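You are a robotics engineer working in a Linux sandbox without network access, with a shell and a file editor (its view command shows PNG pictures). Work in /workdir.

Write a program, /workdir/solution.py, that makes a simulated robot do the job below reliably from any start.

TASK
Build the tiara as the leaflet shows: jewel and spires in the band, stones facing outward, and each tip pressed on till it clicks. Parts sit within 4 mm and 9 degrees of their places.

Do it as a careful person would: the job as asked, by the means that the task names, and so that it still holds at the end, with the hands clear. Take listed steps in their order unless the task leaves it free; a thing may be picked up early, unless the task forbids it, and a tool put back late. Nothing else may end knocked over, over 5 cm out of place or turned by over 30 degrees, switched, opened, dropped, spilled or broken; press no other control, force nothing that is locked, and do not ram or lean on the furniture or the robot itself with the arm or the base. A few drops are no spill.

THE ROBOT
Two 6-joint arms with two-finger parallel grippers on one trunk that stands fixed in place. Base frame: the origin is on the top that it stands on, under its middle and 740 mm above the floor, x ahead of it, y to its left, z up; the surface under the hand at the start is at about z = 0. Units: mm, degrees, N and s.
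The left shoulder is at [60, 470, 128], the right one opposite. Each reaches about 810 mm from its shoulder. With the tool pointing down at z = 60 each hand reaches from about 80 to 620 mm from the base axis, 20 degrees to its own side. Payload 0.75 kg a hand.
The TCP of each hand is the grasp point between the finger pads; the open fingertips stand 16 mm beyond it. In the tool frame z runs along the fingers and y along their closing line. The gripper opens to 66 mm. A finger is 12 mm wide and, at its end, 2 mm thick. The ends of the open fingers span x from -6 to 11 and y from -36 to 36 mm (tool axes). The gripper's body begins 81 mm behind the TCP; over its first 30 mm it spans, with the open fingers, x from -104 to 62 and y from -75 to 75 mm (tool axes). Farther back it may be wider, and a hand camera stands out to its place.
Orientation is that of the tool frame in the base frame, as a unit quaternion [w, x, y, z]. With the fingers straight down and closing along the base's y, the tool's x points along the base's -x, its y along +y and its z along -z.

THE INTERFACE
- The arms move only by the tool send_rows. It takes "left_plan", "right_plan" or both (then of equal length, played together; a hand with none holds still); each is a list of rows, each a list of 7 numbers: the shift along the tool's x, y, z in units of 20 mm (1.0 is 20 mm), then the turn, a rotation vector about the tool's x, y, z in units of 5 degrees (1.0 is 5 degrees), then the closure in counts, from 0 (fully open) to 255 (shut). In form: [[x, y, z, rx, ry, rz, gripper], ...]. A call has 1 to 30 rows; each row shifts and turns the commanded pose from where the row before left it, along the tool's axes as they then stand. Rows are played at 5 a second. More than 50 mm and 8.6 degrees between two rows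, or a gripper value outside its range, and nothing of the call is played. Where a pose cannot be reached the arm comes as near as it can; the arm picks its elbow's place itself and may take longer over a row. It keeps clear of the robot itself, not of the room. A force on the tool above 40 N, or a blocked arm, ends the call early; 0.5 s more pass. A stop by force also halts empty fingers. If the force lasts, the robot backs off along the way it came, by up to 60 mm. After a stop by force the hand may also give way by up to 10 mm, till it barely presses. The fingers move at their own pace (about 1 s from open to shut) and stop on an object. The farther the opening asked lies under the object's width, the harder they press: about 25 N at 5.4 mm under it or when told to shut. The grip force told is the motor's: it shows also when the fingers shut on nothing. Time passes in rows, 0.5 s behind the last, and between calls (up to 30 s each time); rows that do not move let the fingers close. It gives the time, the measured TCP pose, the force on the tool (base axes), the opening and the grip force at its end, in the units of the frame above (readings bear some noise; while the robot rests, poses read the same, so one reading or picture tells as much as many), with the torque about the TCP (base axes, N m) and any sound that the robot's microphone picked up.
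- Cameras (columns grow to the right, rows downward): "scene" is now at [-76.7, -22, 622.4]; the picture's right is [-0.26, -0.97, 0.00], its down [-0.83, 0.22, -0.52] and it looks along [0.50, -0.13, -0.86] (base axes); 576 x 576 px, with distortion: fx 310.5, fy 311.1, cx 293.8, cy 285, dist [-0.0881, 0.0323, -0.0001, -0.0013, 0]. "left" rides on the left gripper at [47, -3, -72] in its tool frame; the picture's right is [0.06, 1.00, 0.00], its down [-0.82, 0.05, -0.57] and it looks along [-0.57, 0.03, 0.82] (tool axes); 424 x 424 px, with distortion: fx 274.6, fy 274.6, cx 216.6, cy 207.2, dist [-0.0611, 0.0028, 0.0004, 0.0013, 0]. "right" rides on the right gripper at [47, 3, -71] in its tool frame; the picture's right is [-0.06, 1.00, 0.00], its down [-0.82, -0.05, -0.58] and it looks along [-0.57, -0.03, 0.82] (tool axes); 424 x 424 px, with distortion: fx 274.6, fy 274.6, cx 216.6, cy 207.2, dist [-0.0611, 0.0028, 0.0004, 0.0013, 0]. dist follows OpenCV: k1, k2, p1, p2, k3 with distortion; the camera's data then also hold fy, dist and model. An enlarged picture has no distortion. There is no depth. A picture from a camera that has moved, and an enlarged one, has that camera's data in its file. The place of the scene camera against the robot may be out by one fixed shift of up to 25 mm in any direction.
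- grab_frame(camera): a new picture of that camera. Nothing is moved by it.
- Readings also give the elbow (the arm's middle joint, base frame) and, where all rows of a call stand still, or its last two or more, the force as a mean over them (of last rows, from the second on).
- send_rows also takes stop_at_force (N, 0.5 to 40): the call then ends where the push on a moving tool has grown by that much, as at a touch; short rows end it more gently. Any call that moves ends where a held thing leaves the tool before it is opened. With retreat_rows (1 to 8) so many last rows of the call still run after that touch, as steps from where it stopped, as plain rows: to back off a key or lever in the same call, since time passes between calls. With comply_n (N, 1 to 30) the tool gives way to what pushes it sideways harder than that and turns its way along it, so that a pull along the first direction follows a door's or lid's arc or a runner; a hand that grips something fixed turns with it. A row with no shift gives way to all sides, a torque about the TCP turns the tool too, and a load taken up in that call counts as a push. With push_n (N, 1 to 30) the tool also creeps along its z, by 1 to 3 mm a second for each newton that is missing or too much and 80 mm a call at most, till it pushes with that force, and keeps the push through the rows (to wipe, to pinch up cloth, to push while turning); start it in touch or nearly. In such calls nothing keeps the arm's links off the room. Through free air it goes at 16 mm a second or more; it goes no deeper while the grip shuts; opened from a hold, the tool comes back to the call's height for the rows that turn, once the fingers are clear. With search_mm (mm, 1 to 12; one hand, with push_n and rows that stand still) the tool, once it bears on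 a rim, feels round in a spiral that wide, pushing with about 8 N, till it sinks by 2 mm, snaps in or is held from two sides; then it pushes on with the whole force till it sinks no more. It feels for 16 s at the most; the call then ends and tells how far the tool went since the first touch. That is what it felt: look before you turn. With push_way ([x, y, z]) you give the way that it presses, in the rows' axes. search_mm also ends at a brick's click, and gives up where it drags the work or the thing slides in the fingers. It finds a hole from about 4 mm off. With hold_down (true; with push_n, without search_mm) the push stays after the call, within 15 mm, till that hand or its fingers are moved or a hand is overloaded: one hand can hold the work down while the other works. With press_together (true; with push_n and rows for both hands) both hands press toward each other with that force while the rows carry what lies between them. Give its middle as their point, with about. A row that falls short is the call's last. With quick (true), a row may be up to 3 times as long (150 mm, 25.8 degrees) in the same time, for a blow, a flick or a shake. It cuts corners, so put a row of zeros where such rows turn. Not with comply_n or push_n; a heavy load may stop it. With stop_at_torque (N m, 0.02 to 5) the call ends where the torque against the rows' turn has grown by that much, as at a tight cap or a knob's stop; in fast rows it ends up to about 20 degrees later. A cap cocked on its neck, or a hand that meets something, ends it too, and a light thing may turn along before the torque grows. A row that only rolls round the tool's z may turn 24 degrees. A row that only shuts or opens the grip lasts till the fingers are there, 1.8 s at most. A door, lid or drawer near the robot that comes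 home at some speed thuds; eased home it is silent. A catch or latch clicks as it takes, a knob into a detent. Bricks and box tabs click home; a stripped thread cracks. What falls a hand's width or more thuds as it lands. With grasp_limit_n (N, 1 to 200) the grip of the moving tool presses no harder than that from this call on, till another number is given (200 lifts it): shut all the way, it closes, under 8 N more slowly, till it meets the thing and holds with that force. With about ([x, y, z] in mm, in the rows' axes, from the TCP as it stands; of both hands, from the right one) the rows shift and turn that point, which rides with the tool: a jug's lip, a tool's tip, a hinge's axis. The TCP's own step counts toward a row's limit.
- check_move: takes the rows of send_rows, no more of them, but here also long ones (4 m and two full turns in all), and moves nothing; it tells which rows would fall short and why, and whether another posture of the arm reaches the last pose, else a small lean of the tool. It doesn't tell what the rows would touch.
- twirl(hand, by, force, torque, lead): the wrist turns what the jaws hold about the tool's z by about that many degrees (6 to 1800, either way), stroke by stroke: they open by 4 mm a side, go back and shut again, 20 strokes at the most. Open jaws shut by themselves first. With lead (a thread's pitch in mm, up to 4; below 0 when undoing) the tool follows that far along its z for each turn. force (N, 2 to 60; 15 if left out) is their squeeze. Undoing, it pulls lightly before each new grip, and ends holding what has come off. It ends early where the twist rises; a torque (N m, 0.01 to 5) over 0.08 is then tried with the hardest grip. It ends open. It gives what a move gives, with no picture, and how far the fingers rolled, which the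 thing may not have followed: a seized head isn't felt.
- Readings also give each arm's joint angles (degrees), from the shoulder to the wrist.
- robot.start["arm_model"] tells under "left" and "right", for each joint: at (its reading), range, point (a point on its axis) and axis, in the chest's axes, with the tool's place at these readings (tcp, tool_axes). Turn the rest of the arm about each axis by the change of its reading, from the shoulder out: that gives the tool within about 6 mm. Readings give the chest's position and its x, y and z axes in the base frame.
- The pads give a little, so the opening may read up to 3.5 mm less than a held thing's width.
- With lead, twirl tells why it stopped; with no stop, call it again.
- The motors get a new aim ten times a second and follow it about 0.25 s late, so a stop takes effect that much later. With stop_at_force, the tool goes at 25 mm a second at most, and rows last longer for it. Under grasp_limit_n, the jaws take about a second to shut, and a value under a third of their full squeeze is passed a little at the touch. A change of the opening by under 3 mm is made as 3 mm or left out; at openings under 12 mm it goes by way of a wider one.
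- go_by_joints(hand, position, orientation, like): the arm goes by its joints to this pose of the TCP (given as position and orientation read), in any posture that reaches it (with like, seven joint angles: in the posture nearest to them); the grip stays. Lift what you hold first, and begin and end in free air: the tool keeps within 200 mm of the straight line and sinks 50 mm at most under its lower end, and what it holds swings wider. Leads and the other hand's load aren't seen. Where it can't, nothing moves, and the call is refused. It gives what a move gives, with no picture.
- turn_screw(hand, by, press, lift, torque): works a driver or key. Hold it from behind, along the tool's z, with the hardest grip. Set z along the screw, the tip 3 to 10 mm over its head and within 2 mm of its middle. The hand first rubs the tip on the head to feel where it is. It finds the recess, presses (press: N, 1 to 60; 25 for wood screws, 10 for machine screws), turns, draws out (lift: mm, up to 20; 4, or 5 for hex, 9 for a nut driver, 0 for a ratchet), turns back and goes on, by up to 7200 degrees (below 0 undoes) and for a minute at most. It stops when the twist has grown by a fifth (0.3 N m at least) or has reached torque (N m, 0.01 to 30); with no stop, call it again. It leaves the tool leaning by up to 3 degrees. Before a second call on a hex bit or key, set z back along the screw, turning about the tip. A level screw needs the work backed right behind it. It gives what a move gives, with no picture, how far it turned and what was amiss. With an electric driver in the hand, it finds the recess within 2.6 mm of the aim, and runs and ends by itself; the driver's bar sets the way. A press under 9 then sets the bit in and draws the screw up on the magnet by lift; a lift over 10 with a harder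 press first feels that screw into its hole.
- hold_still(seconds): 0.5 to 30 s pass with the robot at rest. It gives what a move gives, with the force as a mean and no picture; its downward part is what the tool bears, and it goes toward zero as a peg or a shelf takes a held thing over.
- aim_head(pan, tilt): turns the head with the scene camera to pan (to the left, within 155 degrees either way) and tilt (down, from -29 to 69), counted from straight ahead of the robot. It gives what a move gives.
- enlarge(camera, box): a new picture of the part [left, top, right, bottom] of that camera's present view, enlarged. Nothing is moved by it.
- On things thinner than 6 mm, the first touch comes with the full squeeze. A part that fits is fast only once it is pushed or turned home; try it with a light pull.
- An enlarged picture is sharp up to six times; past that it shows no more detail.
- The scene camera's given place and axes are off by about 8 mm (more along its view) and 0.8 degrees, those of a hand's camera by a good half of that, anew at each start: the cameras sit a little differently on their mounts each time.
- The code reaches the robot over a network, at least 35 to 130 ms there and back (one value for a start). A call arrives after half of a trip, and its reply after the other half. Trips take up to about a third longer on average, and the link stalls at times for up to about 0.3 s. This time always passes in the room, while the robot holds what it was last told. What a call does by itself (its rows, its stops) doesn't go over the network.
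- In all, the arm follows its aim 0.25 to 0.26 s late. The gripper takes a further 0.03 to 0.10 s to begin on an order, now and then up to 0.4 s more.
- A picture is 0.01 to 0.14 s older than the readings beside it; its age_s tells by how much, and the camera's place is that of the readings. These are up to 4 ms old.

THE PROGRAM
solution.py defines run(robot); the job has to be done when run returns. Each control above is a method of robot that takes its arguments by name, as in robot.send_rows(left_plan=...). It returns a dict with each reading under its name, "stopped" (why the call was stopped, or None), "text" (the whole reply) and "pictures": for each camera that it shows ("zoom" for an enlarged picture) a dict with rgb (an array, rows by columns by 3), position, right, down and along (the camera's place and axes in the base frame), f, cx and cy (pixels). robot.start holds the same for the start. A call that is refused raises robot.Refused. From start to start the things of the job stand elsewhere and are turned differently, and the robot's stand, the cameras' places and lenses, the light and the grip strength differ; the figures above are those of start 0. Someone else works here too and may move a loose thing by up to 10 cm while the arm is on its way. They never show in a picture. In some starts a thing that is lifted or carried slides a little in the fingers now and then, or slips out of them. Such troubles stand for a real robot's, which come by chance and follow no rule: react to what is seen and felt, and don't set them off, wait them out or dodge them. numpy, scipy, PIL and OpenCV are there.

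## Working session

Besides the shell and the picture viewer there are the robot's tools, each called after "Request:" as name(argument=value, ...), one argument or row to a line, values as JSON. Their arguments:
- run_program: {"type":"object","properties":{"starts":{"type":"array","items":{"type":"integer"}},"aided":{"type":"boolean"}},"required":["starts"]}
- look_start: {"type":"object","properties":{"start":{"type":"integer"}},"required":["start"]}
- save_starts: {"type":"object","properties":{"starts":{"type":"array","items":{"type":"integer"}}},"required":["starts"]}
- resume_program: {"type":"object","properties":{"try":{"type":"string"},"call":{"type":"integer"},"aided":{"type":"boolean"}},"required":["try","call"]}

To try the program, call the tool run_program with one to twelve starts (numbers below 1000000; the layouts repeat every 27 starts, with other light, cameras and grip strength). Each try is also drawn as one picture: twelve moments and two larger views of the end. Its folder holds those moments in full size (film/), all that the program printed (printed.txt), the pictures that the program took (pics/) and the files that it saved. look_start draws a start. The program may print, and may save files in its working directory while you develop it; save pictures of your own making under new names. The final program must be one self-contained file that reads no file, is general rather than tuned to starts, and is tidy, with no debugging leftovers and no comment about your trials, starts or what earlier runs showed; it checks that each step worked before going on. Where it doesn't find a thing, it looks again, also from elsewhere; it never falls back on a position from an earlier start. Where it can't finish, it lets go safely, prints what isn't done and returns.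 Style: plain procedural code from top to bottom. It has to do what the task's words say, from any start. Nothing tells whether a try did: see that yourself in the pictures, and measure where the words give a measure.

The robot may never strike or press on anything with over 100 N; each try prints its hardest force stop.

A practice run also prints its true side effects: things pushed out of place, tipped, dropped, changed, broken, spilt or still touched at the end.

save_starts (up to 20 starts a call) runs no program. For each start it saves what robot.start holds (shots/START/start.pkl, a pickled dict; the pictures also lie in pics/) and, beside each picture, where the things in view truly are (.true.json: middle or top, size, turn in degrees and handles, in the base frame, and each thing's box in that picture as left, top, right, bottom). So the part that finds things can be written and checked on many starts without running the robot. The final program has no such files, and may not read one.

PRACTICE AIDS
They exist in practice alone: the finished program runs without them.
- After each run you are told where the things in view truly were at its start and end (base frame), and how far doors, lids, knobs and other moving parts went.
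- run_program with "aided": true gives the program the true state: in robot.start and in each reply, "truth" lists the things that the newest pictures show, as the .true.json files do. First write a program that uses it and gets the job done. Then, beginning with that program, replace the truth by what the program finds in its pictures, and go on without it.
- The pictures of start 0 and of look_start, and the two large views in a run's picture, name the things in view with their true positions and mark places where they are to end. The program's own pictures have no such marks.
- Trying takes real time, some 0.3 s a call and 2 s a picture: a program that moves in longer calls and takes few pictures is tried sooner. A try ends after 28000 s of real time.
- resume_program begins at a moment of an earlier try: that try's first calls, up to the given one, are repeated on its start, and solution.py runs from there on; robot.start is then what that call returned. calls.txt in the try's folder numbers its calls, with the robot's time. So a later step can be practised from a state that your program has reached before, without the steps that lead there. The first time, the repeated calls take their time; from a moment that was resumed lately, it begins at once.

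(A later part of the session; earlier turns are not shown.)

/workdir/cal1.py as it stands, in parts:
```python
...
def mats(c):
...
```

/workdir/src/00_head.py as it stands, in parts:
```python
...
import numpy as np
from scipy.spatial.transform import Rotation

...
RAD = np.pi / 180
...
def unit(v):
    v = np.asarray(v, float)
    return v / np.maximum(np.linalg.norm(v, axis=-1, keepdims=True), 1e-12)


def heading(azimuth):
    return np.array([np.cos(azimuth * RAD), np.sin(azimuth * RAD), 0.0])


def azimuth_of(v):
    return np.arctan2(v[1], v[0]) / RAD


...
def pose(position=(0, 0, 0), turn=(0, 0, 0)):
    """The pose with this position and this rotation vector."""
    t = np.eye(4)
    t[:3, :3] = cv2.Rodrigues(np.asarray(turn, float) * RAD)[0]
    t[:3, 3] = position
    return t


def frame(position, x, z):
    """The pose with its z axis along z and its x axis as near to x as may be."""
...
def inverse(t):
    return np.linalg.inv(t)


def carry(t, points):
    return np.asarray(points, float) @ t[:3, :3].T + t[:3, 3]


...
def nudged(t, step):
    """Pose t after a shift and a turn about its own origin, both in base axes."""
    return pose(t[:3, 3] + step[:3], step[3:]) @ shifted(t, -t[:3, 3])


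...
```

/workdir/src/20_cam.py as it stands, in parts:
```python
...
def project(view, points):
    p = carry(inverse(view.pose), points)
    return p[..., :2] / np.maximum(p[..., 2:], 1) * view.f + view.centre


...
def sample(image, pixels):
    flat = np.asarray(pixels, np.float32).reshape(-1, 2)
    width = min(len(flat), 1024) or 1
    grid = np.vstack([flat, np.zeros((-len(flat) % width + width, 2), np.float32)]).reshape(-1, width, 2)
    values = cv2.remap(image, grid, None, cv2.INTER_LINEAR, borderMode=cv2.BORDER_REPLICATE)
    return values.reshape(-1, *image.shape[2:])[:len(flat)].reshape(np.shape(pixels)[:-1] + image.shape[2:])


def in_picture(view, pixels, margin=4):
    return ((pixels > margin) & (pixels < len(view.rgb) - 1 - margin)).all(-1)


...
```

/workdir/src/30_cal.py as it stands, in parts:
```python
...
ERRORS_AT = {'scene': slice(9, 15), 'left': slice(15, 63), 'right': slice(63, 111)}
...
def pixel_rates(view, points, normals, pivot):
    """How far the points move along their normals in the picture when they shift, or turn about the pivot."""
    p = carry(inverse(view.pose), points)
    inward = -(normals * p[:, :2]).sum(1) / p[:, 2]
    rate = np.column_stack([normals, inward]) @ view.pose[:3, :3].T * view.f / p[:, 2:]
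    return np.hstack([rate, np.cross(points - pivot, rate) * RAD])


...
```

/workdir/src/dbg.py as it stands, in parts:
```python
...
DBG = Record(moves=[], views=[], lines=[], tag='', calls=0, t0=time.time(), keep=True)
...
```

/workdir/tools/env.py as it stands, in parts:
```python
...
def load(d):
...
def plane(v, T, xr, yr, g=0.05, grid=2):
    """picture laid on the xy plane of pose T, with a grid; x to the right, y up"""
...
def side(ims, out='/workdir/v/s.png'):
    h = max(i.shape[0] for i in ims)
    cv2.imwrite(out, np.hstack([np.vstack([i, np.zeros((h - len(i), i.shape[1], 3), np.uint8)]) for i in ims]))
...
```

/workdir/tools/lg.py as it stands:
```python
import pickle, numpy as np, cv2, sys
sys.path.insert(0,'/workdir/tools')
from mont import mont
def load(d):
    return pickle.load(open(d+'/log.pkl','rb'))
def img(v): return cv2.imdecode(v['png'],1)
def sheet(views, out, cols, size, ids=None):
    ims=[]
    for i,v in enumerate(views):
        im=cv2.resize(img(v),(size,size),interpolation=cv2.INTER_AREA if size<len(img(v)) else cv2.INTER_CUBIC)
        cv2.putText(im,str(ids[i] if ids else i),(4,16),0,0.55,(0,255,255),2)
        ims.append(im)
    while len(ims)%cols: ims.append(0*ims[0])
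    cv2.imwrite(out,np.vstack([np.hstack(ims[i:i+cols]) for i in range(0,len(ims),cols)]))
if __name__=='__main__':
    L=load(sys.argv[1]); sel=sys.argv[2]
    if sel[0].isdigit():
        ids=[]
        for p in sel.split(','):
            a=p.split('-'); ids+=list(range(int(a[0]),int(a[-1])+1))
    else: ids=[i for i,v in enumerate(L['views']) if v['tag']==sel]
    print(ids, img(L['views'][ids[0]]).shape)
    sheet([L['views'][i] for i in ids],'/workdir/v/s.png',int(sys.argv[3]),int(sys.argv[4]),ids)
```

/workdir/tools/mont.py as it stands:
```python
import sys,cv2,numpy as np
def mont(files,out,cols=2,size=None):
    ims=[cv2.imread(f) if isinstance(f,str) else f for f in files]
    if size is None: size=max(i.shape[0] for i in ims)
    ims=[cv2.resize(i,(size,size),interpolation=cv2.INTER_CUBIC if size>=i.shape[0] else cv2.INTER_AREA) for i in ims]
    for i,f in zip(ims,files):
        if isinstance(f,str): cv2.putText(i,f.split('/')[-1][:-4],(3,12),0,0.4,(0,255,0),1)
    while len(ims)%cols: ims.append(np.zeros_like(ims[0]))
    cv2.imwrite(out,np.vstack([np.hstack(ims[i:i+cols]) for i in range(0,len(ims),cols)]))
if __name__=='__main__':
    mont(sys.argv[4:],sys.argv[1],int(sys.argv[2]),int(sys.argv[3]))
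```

View /workdir/v/s.png

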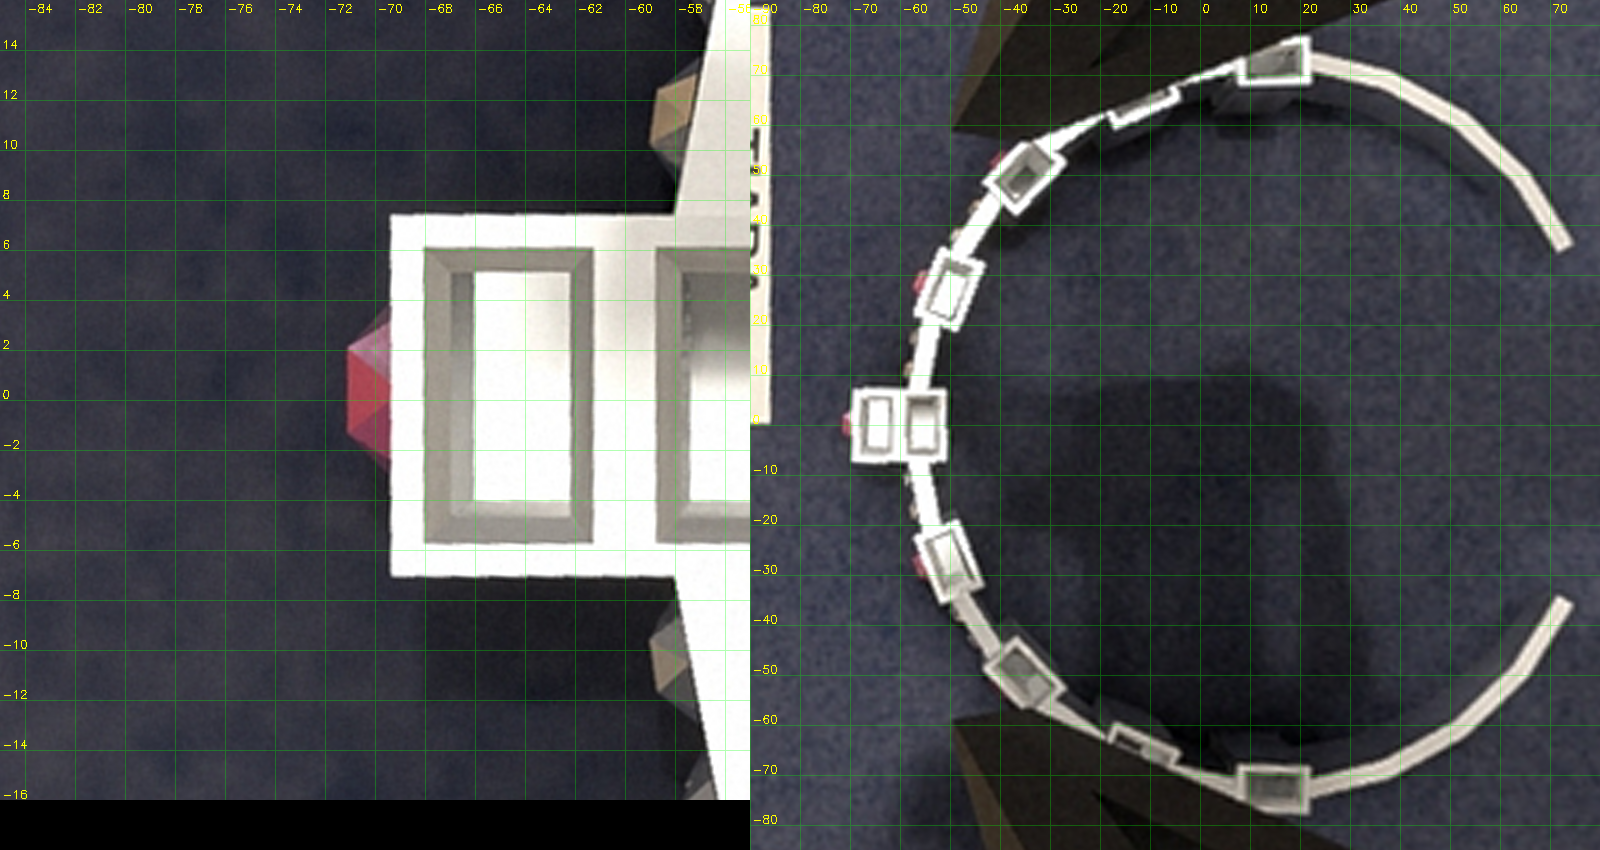

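```bash
cd /workdir && cat > t1.py <<'E'
exec(open('tools/env.py').read())
cell,V,M=load('runs/009_start17')
S=cell.mats[0]; print(S[:3,3], azimuth_of(S[:3,0]))
for t in cell.robot.start['truth'][1:11]: print(t['name'], carry(inverse(S),t['centre'])[:2], t['tilt'],t['foot_top_z'])
def F(x,y,tilt=0): return frame((x,y,10),S[:3,:3]@(0,-1,0),S[:3,:3]@(-1,0,0))@pose(turn=X*tilt)@pose((0,0,2))
side([plane(V[58],F(286.3,74.3,2),(-15,15),(-4,44),0.08), plane(V[61],F(287,-20),(-13,13),(-4,50),0.08), plane(V[67],F(288,27),(-13,13),(-4,60),0.08), plane(V[64],F(290.3,121,-2),(-16,16),(-4,92),0.1,4)])
E
python t1.py;  python tools/lg.py runs/009_start17 30-41 6 300; cp v/s.png v/s1.png; python t1.py >/dev/null
```

```text
[363.99  49.34   8.  ] -1.3669674437191701
front jewel [-78.56  22.79] 2 [10.0, 49.0]
shortest spire [-75.31 -71.16] 0 [10.0, 57.0]
short spire [ -7.31 -70.53] 0 [10.0, 66.0]
medium spire [-7.55 23.49] 0 [10.0, 75.0]
tall spire [60.47 23.11] 0 [10.0, 85.0]
tallest spire [-73.68  69.92] 2 [10.0, 97.0]
tall spire [60.35 70.12] 0 [10.0, 85.0]
medium spire [ -7.43 -23.52] 0 [10.0, 75.0]
short spire [-75.44 -24.15] 0 [10.0, 66.0]
shortest spire [-7.67 70.5 ] 0 [10.0, 57.0]
[30, 31, 32, 33, 34, 35, 36, 37, 38, 39, 40, 41] (424, 424, 3)
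```

View /workdir/v/s.png

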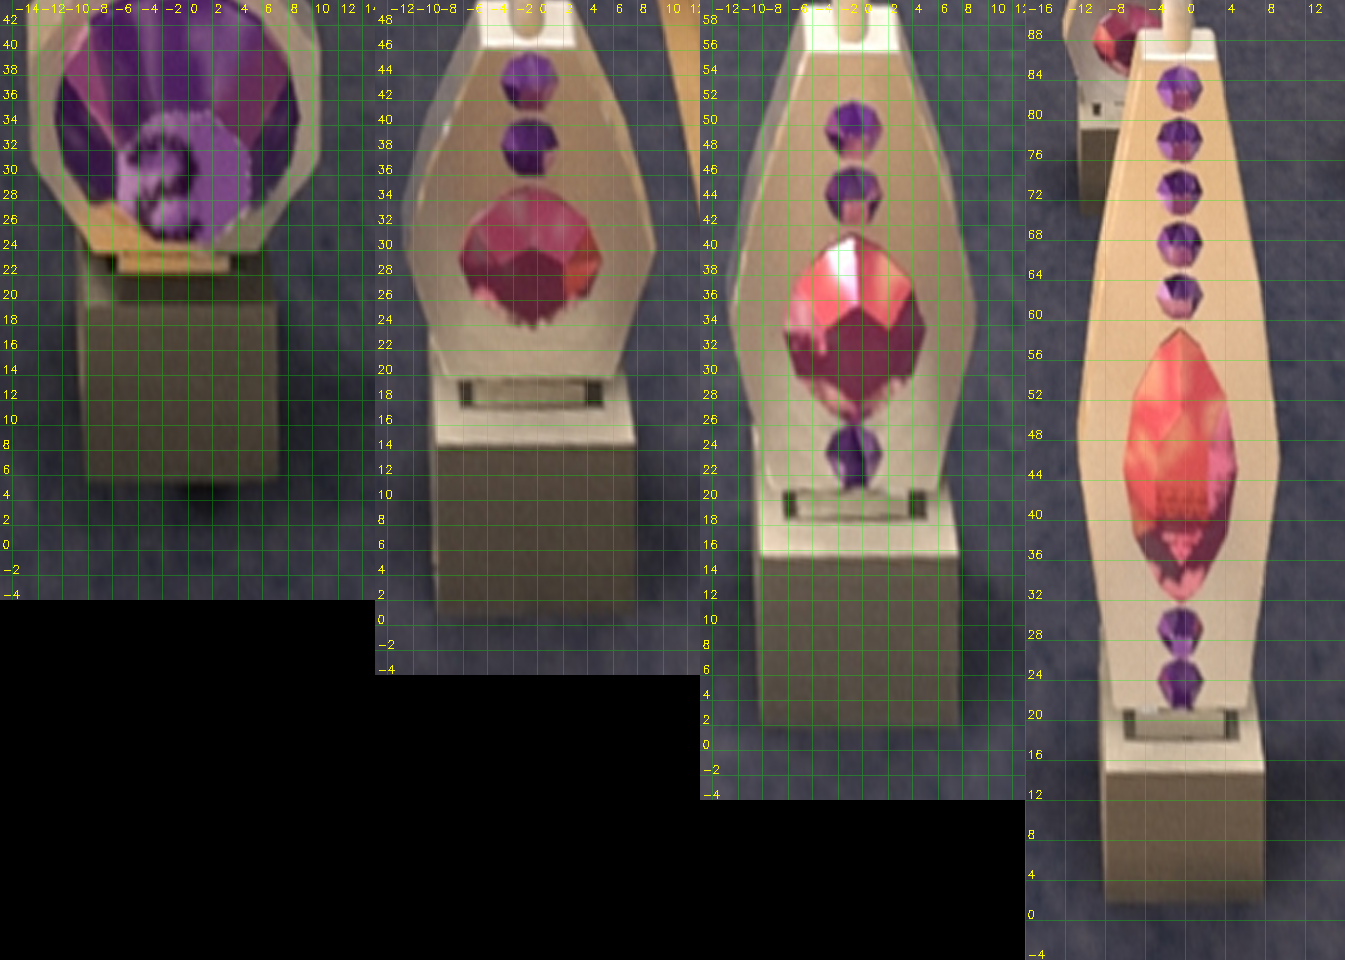

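View /workdir/v/s1.png

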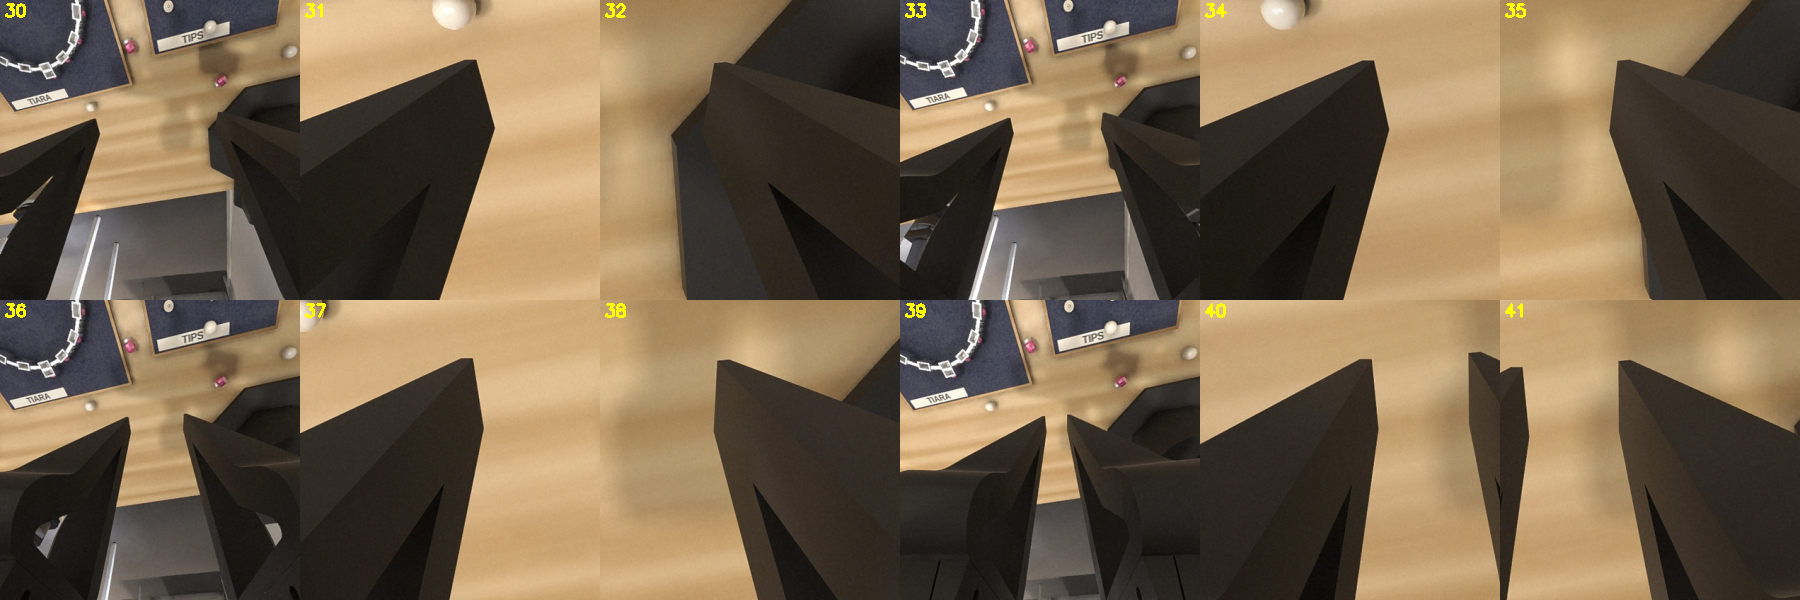

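```bash
cd /workdir && cat > t1.py <<'E'
exec(open('tools/env.py').read())
cell,V,M=load('runs/009_start17')
for a in cell.arms: print(a.name, a.given_mount[:3,3], a.mount[:3,3], cell.state[ERRORS_AT[a.name]].reshape(8,6)[[0,5,6,7]], np.sqrt(np.diag(cell.covariance))[ERRORS_AT[a.name]].reshape(8,6)[[0,7]])
def tool(v): return v.pose@inverse(v.mount)
def P(T,y): return T@frame((0,y,0),X,Y)   # x right, plane's y = -z (up the finger)
ims=[]
for i,s in ((19,-1),(20,1),(31,-1),(32,1)):
    v=V[i]; print(v.opening); ims.append(plane(v,P(tool(v),s*v.opening/2),(-16,16),(-20,20),0.08))
side(ims)
a=plane(V[73],P(V[73].other,-10 if carry(inverse(V[73].other),V[73].pose[:3,3])[1]<0 else 10)@pose((0,0,0)),(-120,90),(-30,240),0.33,20)
T=V[77].other; b=plane(V[77],T@frame((0,0,0),Y,-X),(-100,100),(-30,240),0.33,20)
T=V[75].other; c=plane(V[75],T@frame((0,0,0),Y,-X),(-100,100),(-30,240),0.33,20)
for i in (73,75,77): print(carry(inverse(V[i].other),V[i].pose[:3,3]))
side([a,b,c],'v/s1.png')
E
python t1.py
```

```text
left [ 47.5   -2.52 -71.75] [ 40.28   0.58 -68.88] [[ 0.01 -0.65  0.01  0.2  -0.36 -0.55]
 [-0.04 -0.1   0.02 -0.03 -0.    0.15]
 [-0.05  0.02  0.02  0.    0.01  0.  ]
 [ 2.65  4.41  6.59  0.23 -0.08 -0.04]] [[0.89 0.73 0.7  0.21 0.15 0.12]
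 [0.47 0.53 0.6  0.07 0.2  0.28]]
right [ 47.86   2.37 -71.77] [ 50.56   1.97 -72.85] [[-0.07  0.55 -0.84 -0.06  0.11  0.09]
 [ 0.09  0.16 -0.01 -0.01 -0.   -2.93]
 [ 0.02 -0.01 -0.01  0.01 -0.01 -0.  ]
 [-0.57 -1.56 -2.42 -0.31 -0.21 -0.25]] [[0.89 0.74 0.64 0.1  0.1  0.14]
 [0.48 0.5  0.55 0.07 0.21 0.28]]
65.9
65.9
65.9
65.9
[  60.86  289.36 -198.66]
[-296.49   61.75 -205.24]
[322.33 -61.19 -94.69]
```

View /workdir/v/s.png

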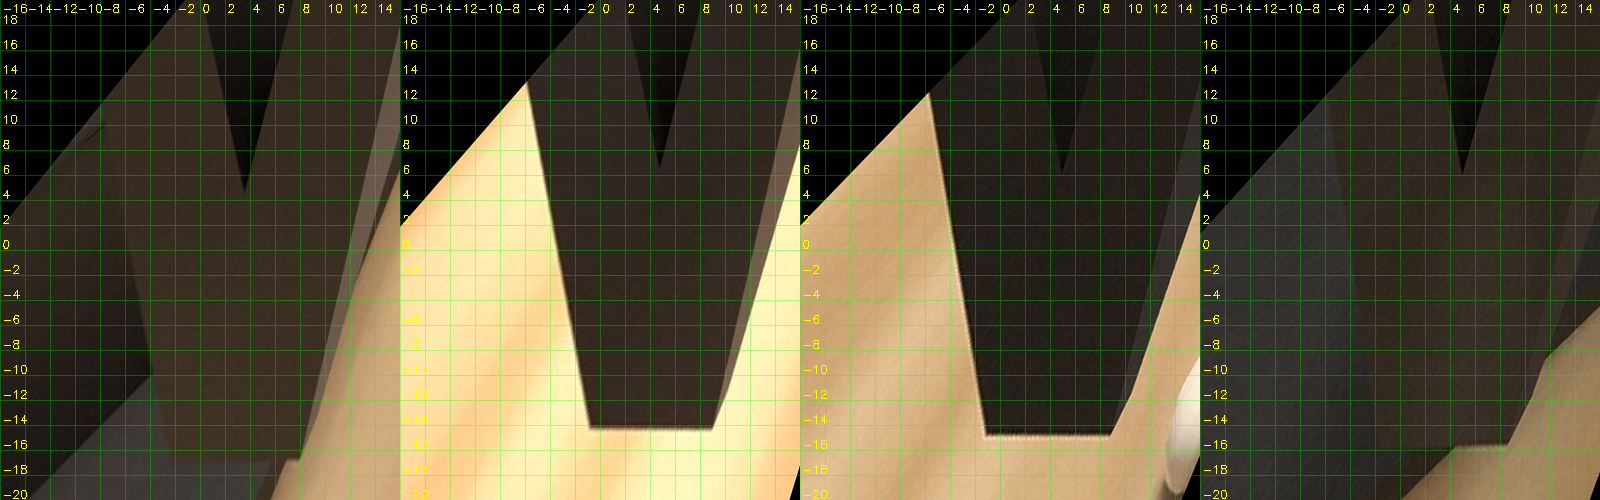

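View /workdir/v/s1.png

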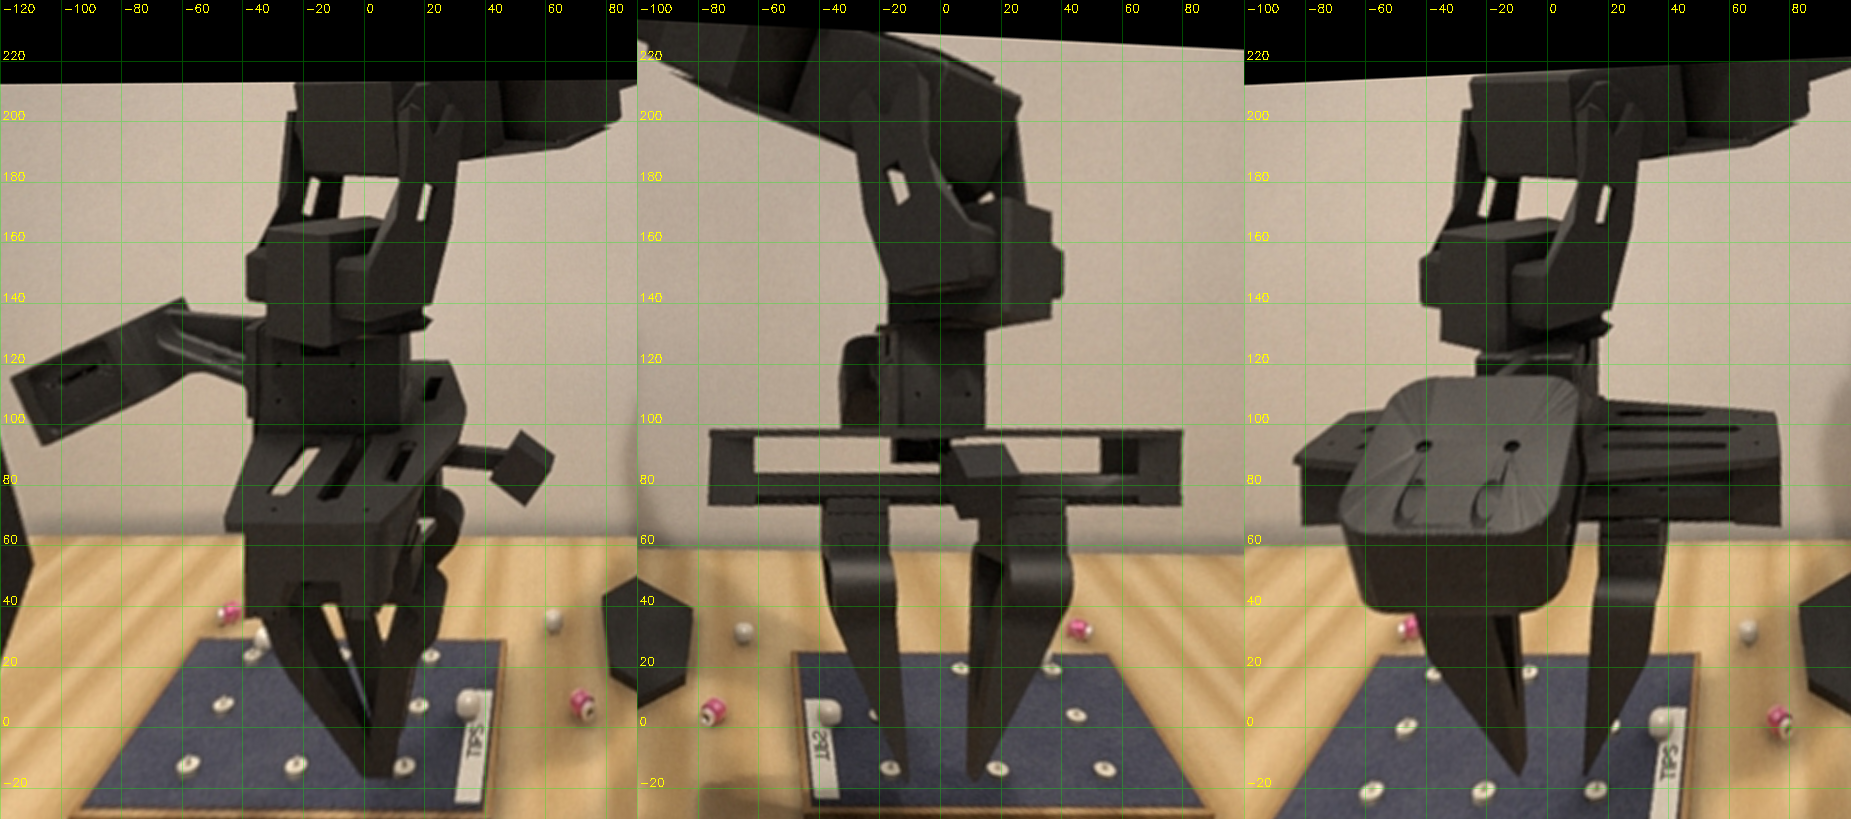

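```bash
cd /workdir
sed -i 's/^from scipy.spatial.transform import Rotation/from scipy.ndimage import gaussian_filter1d\nfrom scipy.spatial import ConvexHull\nfrom scipy.spatial.transform import Rotation/' src/00_head.py
cat > src/05_shapes.py <<'E'
# ---------------------------------------------------------------- shapes
# A shape is a set of convex solids. It keeps their planes, points along their edges (to find it in
# pictures), each with the two faces that meet there, and points all over it (to keep clear of it).

def convex(corners):
    hull = ConvexHull(corners)
    planes = hull.equations[np.unique(hull.equations.round(4) + 0.0, axis=0, return_index=True)[1]]
    edges = [(*hull.points[np.delete(hull.simplices[i], k)], hull.equations[i, :3], hull.equations[j, :3])
             for i, others in enumerate(hull.neighbors) for k, j in enumerate(others)
             if i < j and hull.equations[i, :3] @ hull.equations[j, :3] < 0.9999]
    middle = (hull.min_bound + hull.max_bound) / 2
    return Record(planes=planes, edges=edges, middle=middle, radius=np.linalg.norm(hull.points - middle, axis=1).max())


def distance_to(solid, points):
    """A lower bound of the distance; below zero inside the solid."""
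    return (points @ solid.planes[:, :3].T + solid.planes[:, 3]).max(-1)


def shape(corner_sets, outlines=(), spacing=0.6):
    """The union of these solids, with outlines (corners, normal) drawn on its faces."""
    solids = [convex(corners) for corners in corner_sets]
    edges = [edge for solid in solids for edge in solid.edges]
    edges += [(a, b, normal, normal) for corners, normal in outlines for a, b in zip(corners, np.roll(corners, 1, 0))]
    starts, ends, first, second = np.array(edges).transpose(1, 0, 2)
    lengths = np.linalg.norm(ends - starts, axis=1)
    counts = np.maximum(np.round(lengths / spacing), 1).astype(int)
    edge = np.repeat(np.arange(len(edges)), counts)
    share = np.concatenate([(np.arange(count) + 0.5) / count for count in counts])
    points = starts[edge] + share[:, None] * (ends - starts)[edge]
    faces = np.stack([first, second], 1)[edge]
    bend = (first * second).sum(1)[edge]
    keep = np.ones(len(points), bool)
    for solid in solids:
        for side in (0, 1):
            beyond = points + 0.1 * faces[:, side] - 0.06 * unit(faces[:, 1 - side] - bend[:, None] * faces[:, side])
            keep &= distance_to(solid, beyond) > 0
    cloud = points[np.unique(np.round(points / 2.5), axis=0, return_index=True)[1]]
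    return Record(solids=solids, points=points[keep], tangents=unit(ends - starts)[edge][keep], faces=faces[keep],
                  crease=((bend < 0.6) | (bend > 0.9999))[keep], cloud=cloud)


def box(x, y, z):
    return np.array([(a, b, c) for a in x for b in y for c in z], float)


def rectangle(half_x, half_y, z):
    return np.array([(half_x, half_y, z), (-half_x, half_y, z), (-half_x, -half_y, z), (half_x, -half_y, z)], float)


def lathed(profile, facets=20):
    return np.array([radius * heading(360 * k / facets) + z * Z for radius, z in profile for k in range(facets)])


def plate(profile, half_thickness):
    return np.vstack([rectangle(half_thickness, half_width, z) for half_width, z in profile])


E
cat > src/40_fit.py <<'E'
# ---------------------------------------------------------------- finding a known shape by its edges

def hidden(points, eye, things, margin):
    """Which points the things, grown by the margin, hide from the eye."""
    result = np.zeros(len(points), bool)
    for thing in things:
        back = inverse(thing.pose)
        local, source = carry(back, points), carry(back, eye)
        sight = unit(local - source)
        for solid in thing.shape.solids:
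            near = np.flatnonzero(np.linalg.norm(np.cross(sight, solid.middle - source), axis=1) < solid.radius + 2)
            if len(near):
                at_point = local[near] @ solid.planes[:, :3].T + solid.planes[:, 3] - margin
                slope = solid.planes[:, :3] @ source + solid.planes[:, 3] - margin - at_point + 1e-9
                crossing = -at_point / slope
                enter = np.where(slope < 0, crossing, 0).max(1)
                result[near] |= np.maximum(enter, 0) < np.where(slope > 0, crossing, 1).min(1).clip(None, 1)
    return result


def visible_edges(view, thing, others):
    """Indices of the thing's edge points that should show in this view."""
    form, eye = thing.shape, view.pose[:3, 3]
    facing = (form.faces * unit(carry(inverse(thing.pose), eye) - form.points)[:, None]).sum(2)
    index = np.flatnonzero((facing.max(1) > 0) & ((facing.min(1) < 0) | form.crease))
    index = index[in_picture(view, project(view, carry(thing.pose, form.points[index])))]
    index = index[::len(index) // 700 + 1]
    points = carry(thing.pose, form.points[index])
    return index[~hidden(points, eye, [thing], -0.03) & ~hidden(points, eye, others, 0.3)]


def edge_peaks(view, pixels, normals, reach):
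    """The strength (0 to 1) and the exact offset of edges along each pixel's normal, at every whole offset."""
    if view.gradients is None:
        soft = cv2.GaussianBlur(np.sqrt(view.rgb + 10) * 22, (0, 0), 0.9)
        gx, gy = cv2.Sobel(soft, -1, 1, 0) / 8, cv2.Sobel(soft, -1, 0, 1) / 8
        view.gradients = np.dstack([(gx * gx).mean(2), (gx * gy).mean(2), (gy * gy).mean(2)])
    steps = np.arange(-reach - 1, reach + 2)
    xx, xy, yy = sample(view.gradients, pixels[:, None] + steps[:, None] * normals[:, None]).transpose(2, 0, 1)
    nx, ny = normals.T[..., None]
    across = np.maximum(xx * nx * nx + 2 * xy * nx * ny + yy * ny * ny, 0)
    clarity = np.clip((across - 4 * (xx + yy - across)) / (across + 12), 0, 1)[:, 1:-1]
    before, here, after = (np.sqrt(across[:, k:len(steps) - 2 + k]) for k in range(3))
    offsets = steps[1:-1] + np.clip((after - before) / (4 * here - 2 * before - 2 * after + 1e-6), -0.5, 0.5)
    return clarity * (here > before) * (here >= after), offsets


def edge_table(views, thing, indices, spread, slack, reach=None):
    """Edges near the thing's outline in all views, and how the outline moves with each unknown."""
    rates, places = [], []
    for k, (view, index) in enumerate(zip(views, indices)):
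        points = carry(thing.pose, thing.shape.points[index])
        pixels = project(view, points)
        ahead = project(view, points + 0.1 * thing.shape.tangents[index] @ thing.pose[:3, :3].T)
        normals = unit(ahead - pixels) @ [[0, 1], [-1, 0]]
        rate = np.zeros((len(index), spread.shape[1] + 2 * len(views)))
        rate[:, :spread.shape[1]] = pixel_rates(view, points, normals, thing.pose[:3, 3]) @ spread
        scale = view.f / np.linalg.norm(thing.pose[:3, 3] - view.pose[:3, 3])
        rate[:, spread.shape[1] + 2 * k:][:, :2] = normals * scale * slack
        rates.append(rate)
        places.append((view, pixels, normals))
    rates = np.vstack(rates)
    reach = reach or int(min(3 * np.linalg.norm(rates, axis=1).max() + 4, 90))
    strengths, offsets = zip(*[edge_peaks(*place, reach) for place in places])
    return rates, np.vstack(strengths), np.vstack(offsets)


def settle(rates, strengths, offsets, guess, base, widths):
    """Pulls the outline onto the nearest edges. The unknowns count from base, in units of their spread."""
    rows = np.arange(len(rates))
    for width in widths:
        misses = offsets - (rates @ guess)[:, None]
        fitness = strengths * np.exp(-0.5 * (misses / width) ** 2)
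        best = fitness.argmax(1)
        weights = fitness[rows, best] / (2 * width ** 2 + 1)
        total = rates.T @ (rates * weights[:, None]) + np.eye(len(guess))
        guess = guess + np.linalg.solve(total, rates.T @ (weights * misses[rows, best]) - guess - base)
    return guess, fitness.max(1), total


def freedom(axes, shifts, turns, pivot=(0, 0, 0)):
    """The ways in which a pose may be off: shifts along and turns about the axes, round a pivot offset from it."""
    axes = axes[:3, :3]
    return np.block([[axes * shifts, np.cross(pivot, axes.T).T * RAD * turns], [0 * axes, axes * turns]])


def fit(views, thing, others, spread, slack=0.15):
    """Moves the thing to where its edges show in the views. Gives the share of them that is borne out."""
    indices = [visible_edges(view, thing, others) for view in views]
    if sum(map(len, indices)) < 12:
        return 0.0
    rates, strengths, offsets = edge_table(views, thing, indices, spread, slack)
    reach, size = strengths.shape[1] // 2, rates.shape[1]
    width = max(reach / 14, 1.2)
    few = np.arange(0, len(rates), len(rates) // 200 + 1)
    blurred = np.minimum(gaussian_filter1d(strengths[few], width, axis=1) * width * 2.5, 1)
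    blurred[:, [0, -1]] = 0
    guesses = np.random.default_rng(0).normal(size=(3000, size)) * np.linspace(0, 1.3, 3000)[:, None] ** 0.25
    columns = np.clip(np.rint(guesses @ rates[few].T).astype(int) + reach, 0, 2 * reach)
    scores = blurred[np.arange(len(few)), columns].mean(1)
    trials = [settle(rates, strengths, offsets, guesses[k], 0, np.geomspace(2 * width, 1.2, 6))
              for k in [0, *np.argsort(-scores)[:7]]]
    step = max(trials, key=lambda trial: trial[1].mean() - 0.002 * trial[0] @ trial[0])[0]
    start, unknowns, count = thing.pose, np.zeros(size), spread.shape[1]
    for widths in ((2.5, 1.8, 1.3), (1.5, 1.1, 1.0)):
        unknowns[:count] += step[:count]
        thing.pose = nudged(start, spread @ unknowns[:count])
        indices = [visible_edges(view, thing, others) for view in views]
        if sum(map(len, indices)) < 12:
            return 0.0
        table = edge_table(views, thing, indices, spread, slack, int(6 + 40 * slack))
        step, fitness, total = settle(*table, step * (np.arange(size) >= count), unknowns, widths)
    thing.pose = nudged(start, spread @ (unknowns + step)[:count])
    thing.doubt = spread @ np.linalg.inv(total)[:count, :count] @ spread.T
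    log_fit(views, thing, indices, fitness, start, step[count:] * slack)  #DBG
    return fitness.mean()


E
cat >> src/dbg.py <<'E'
DBG.fits = []
def log_fit(views, thing, indices, fitness, start, slack):
    DBG.last_fit = dict(views=[v.index for v in views], poses=[v.pose.copy() for v in views], name=getattr(thing, 'name', ''), pose=thing.pose.copy(), start=start, points=[carry(thing.pose, thing.shape.points[i]).astype(np.float32) for i in indices], fitness=fitness.astype(np.float16), slack=slack, doubt=np.sqrt(np.diag(thing.doubt)))
E
sed -i 's/q=None,$/q=None, gradients=None,/' src/20_cam.py
cat >> tools/env.py <<'E'
def pic(v):
    if getattr(v,'rgb',None) is None: v.rgb = cv2.imdecode(v.png, 1)[:, :, ::-1].astype(np.float32); v.gradients = None
    return v
def draw(V, *fits, k=2, crop=False):
    """pictures of the fits' views with the model's points: green where borne out"""
    ims = {}
    for F in fits:
        n = 0
        for i, P, pts in zip(F['views'], F['poses'], F['points']):
            v = pic(V[i]); v = Record(**vars(v)); v.pose = P
            if i not in ims:
                ims[i] = cv2.resize(v.rgb[:, :, ::-1].astype(np.uint8), None, fx=k, fy=k, interpolation=cv2.INTER_CUBIC)
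                cv2.putText(ims[i], '%d %s %.2f' % (i, F['name'], F['fitness'].mean()), (3, 14), 0, 0.5, (0, 255, 255), 1)
            for p, f in zip(project(v, pts), F['fitness'][n:]):
                cv2.circle(ims[i], tuple(int(c) for c in np.round(((p + 0.5) * k - 0.5) * 16)), 14, (0, 255, 0) if f > 0.4 else (0, 0, 255), -1, cv2.LINE_AA, 4)
            n += len(pts)
    return list(ims.values())
E
cat > t2.py <<'E'
exec(open('tools/env.py').read())
from scipy.optimize import minimize
cell,V,M=load('runs/009_start17')
def band_shape(R=72,ox=4.65,oy=7.15,mx=3.35,my=5.85,top=17.3,ring=15,t=1.5,step=22,jew=9.3):
    S=[pose(turn=Z*step*k)@pose((R,0,0)) for k in range(-4,5)]+[pose((R+jew,0,0))]
    sol=[carry(s,box((-ox,ox),(-oy,oy),(0,top))) for s in S]
    ang=[-150,-134.5,-119,-103.5,-88,-66,-44,-22,0,22,44,66,88,103.5,119,134.5,150]
    for a,b in zip(ang,ang[1:]): sol.append([heading(c)*r+Z*z for c in (a,b) for r in (R-t,R+t) for z in (0,ring)])
    return shape(sol,[(carry(s,rectangle(mx,my,top)),Z) for s in S])
t0=time.time(); b=Record(name='band',shape=band_shape(),pose=pose((331,-165,8),Z*180)); print(time.time()-t0,len(b.shape.points))
vs=[pic(V[i]) for i in (43,44,45,47,48,49,51,50)]
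t0=time.time(); print(fit(vs[-1:],b,[],freedom(b.pose,(3,3,.3),(0.1,0.1,2))),b.pose[:3,3],time.time()-t0)
t0=time.time(); print(fit(vs,b,[],freedom(b.pose,(1,1,.5),(0.1,0.1,1))),b.pose[:3,3],time.time()-t0, DBG.last_fit['slack'])
mont(draw(V,DBG.last_fit,k=1.15),'v/s.png',4)
E
python t2.py
```

```text
0.06882381439208984 4810
0.32874195477774837 [ 335.34 -165.16    7.93] 0.05913567543029785
0.4852476994608891 [ 335.47 -164.69    8.16] 0.4360229969024658 [-0.08  0.26  0.05  0.23 -0.11  0.28  0.19 -0.14  0.26 -0.1   0.13 -0.1   0.44 -0.11  0.04 -0.08]
```

View /workdir/v/s.png

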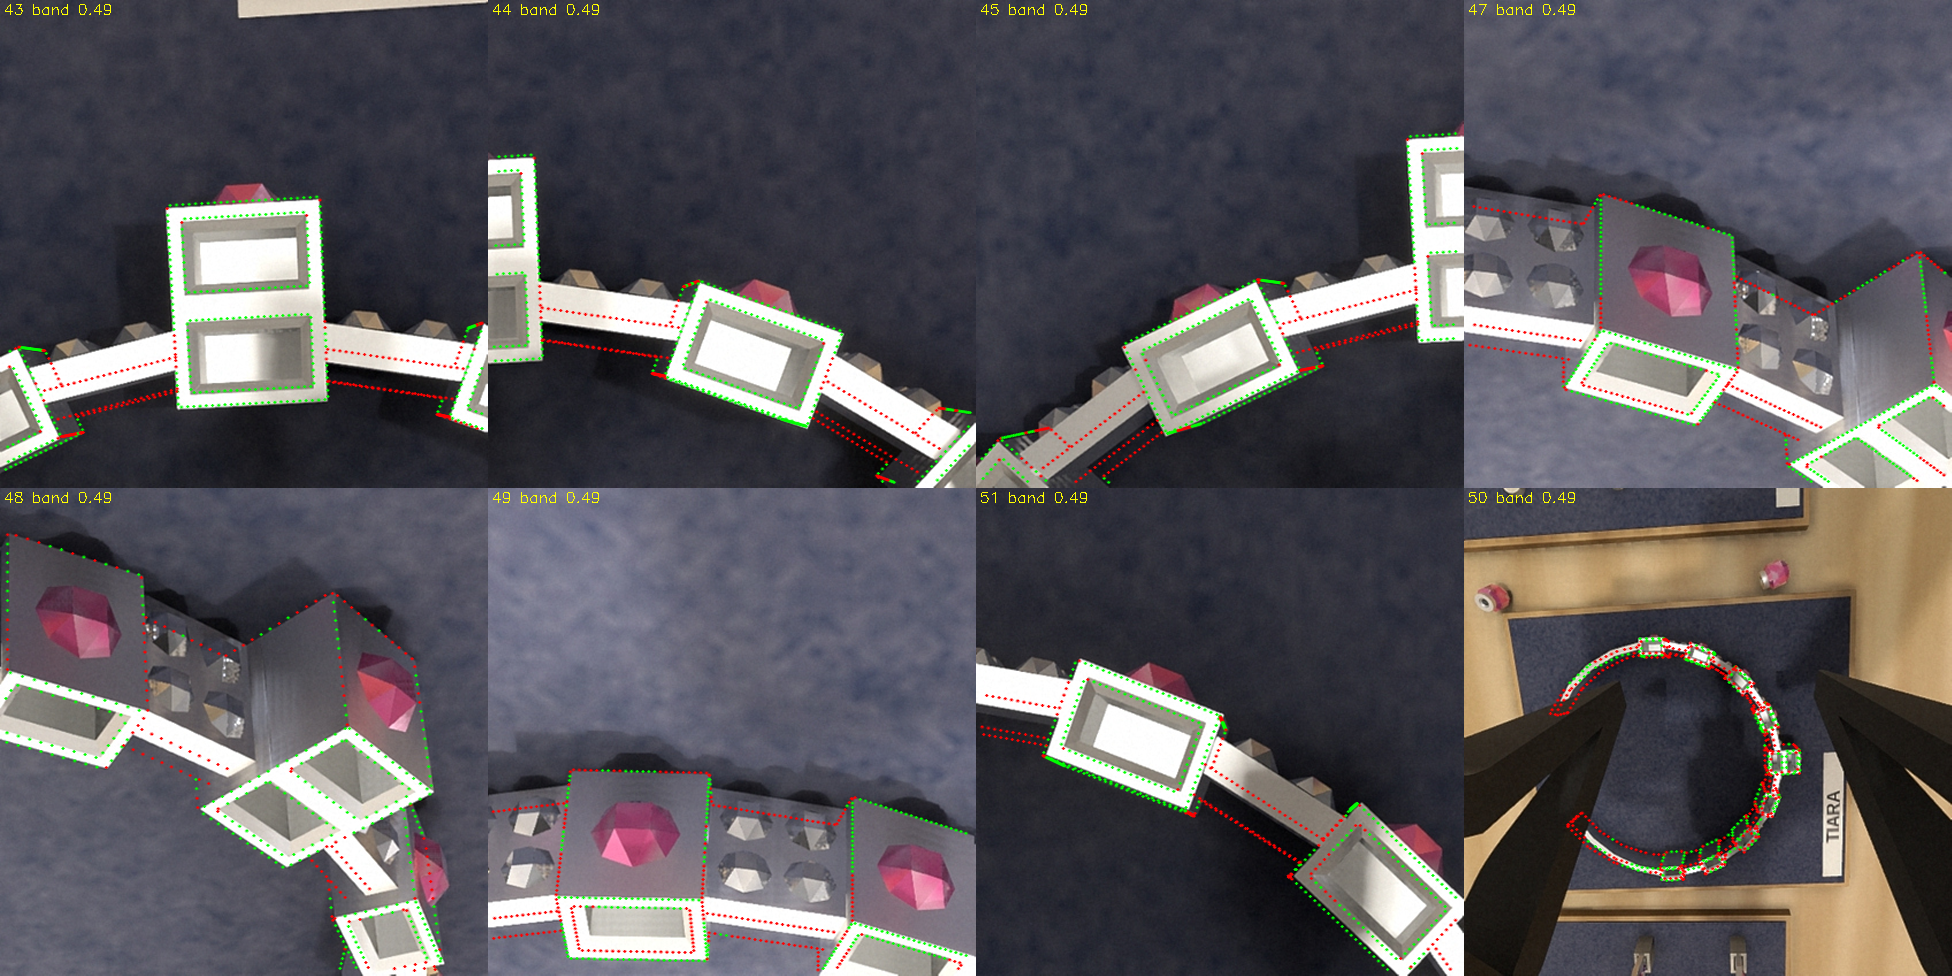

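```bash
cd /workdir && cat >> tools/env.py <<'E'
def tune(score, params, steps, rounds=3, show=True):
    """coordinate search; params dict, steps dict"""
    best = score(params)
    for r in range(rounds):
        for k, s in steps.items():
            s = s * 0.5 ** r
            for sign in (1, -1):
                ok = False
                for _ in range(6):
                    p = dict(params); p[k] += sign * s; v = score(p)
                    if v <= best: break
                    best, params, ok = v, p, True
                if ok: break
        if show: print('%.3f' % best, {k: round(float(v), 2) for k, v in params.items()})
    score(params)
    return params
E
cat > t2.py <<'E'
exec(open('tools/env.py').read())
cell,V,M=load('runs/009_start17')
def band_shape(R,ox,oy,mx,my,top,ring,t,step,jew,R2,R3,end):
    S=[pose(turn=Z*step*k)@pose((R,0,0)) for k in range(-4,5)]+[pose((R+jew,0,0))]
    sol=[carry(s,box((-ox,ox),(-oy,oy),(0,top))) for s in S]
    ang=np.arange(-4,5)*step
    for a,b in zip(ang,ang[1:]): sol.append([heading(c)*r+Z*z for c in (a,b) for r in (R2-t,R2+t) for z in (0,ring)])
    for s in (1,-1):
        ang=s*np.linspace(4*step,end,5)
        for a,b in zip(ang,ang[1:]): sol.append([heading(c)*r+Z*z for c in (a,b) for r in (R3-t,R3+t) for z in (0,ring)])
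    return shape(sol,[(carry(s,rectangle(mx,my,top)),Z) for s in S])
vs=[pic(V[i]) for i in (43,44,45,47,48,49,51,50,42,2)]
def score(p):
    b=Record(name='band',shape=band_shape(**p),pose=pose((335.4,-164.8,8),Z*180))
    s=fit(vs,b,[],freedom(b.pose,(.3,.3,.2),(0.05,0.05,.3)),0.2); score.b=b; return s
p=dict(R=72,ox=4.65,oy=7.15,mx=3.35,my=5.85,top=17.3,ring=17,t=1.6,step=22,jew=9.3,R2=73.2,R3=72.3,end=150)
p=tune(score,p,dict(R2=.3,ring=.4,t=.1,R3=.3,top=.2,R=.2,ox=.08,oy=.08,mx=.08,my=.08,step=.05,jew=.1,end=1),2)
print(score.b.pose[:3,3])
mont(draw(V,DBG.last_fit,k=1.15)[2:],'v/s.png',4)
E
time python t2.py
```

```text
0.462 {'R': 72.0, 'ox': 4.65, 'oy': 7.15, 'mx': 3.35, 'my': 5.85, 'top': 17.1, 'ring': 15.8, 't': 1.7, 'step': 22.0, 'jew': 9.2, 'R2': 73.2, 'R3': 72.3, 'end': 150.0}
0.463 {'R': 72.0, 'ox': 4.65, 'oy': 7.15, 'mx': 3.39, 'my': 5.85, 'top': 17.0, 'ring': 15.8, 't': 1.7, 'step': 22.0, 'jew': 9.2, 'R2': 73.2, 'R3': 72.3, 'end': 150.0}
[ 335.32 -164.79    8.48]
real	0m18.725s
user	0m34.732s
sys	0m0.406s
```

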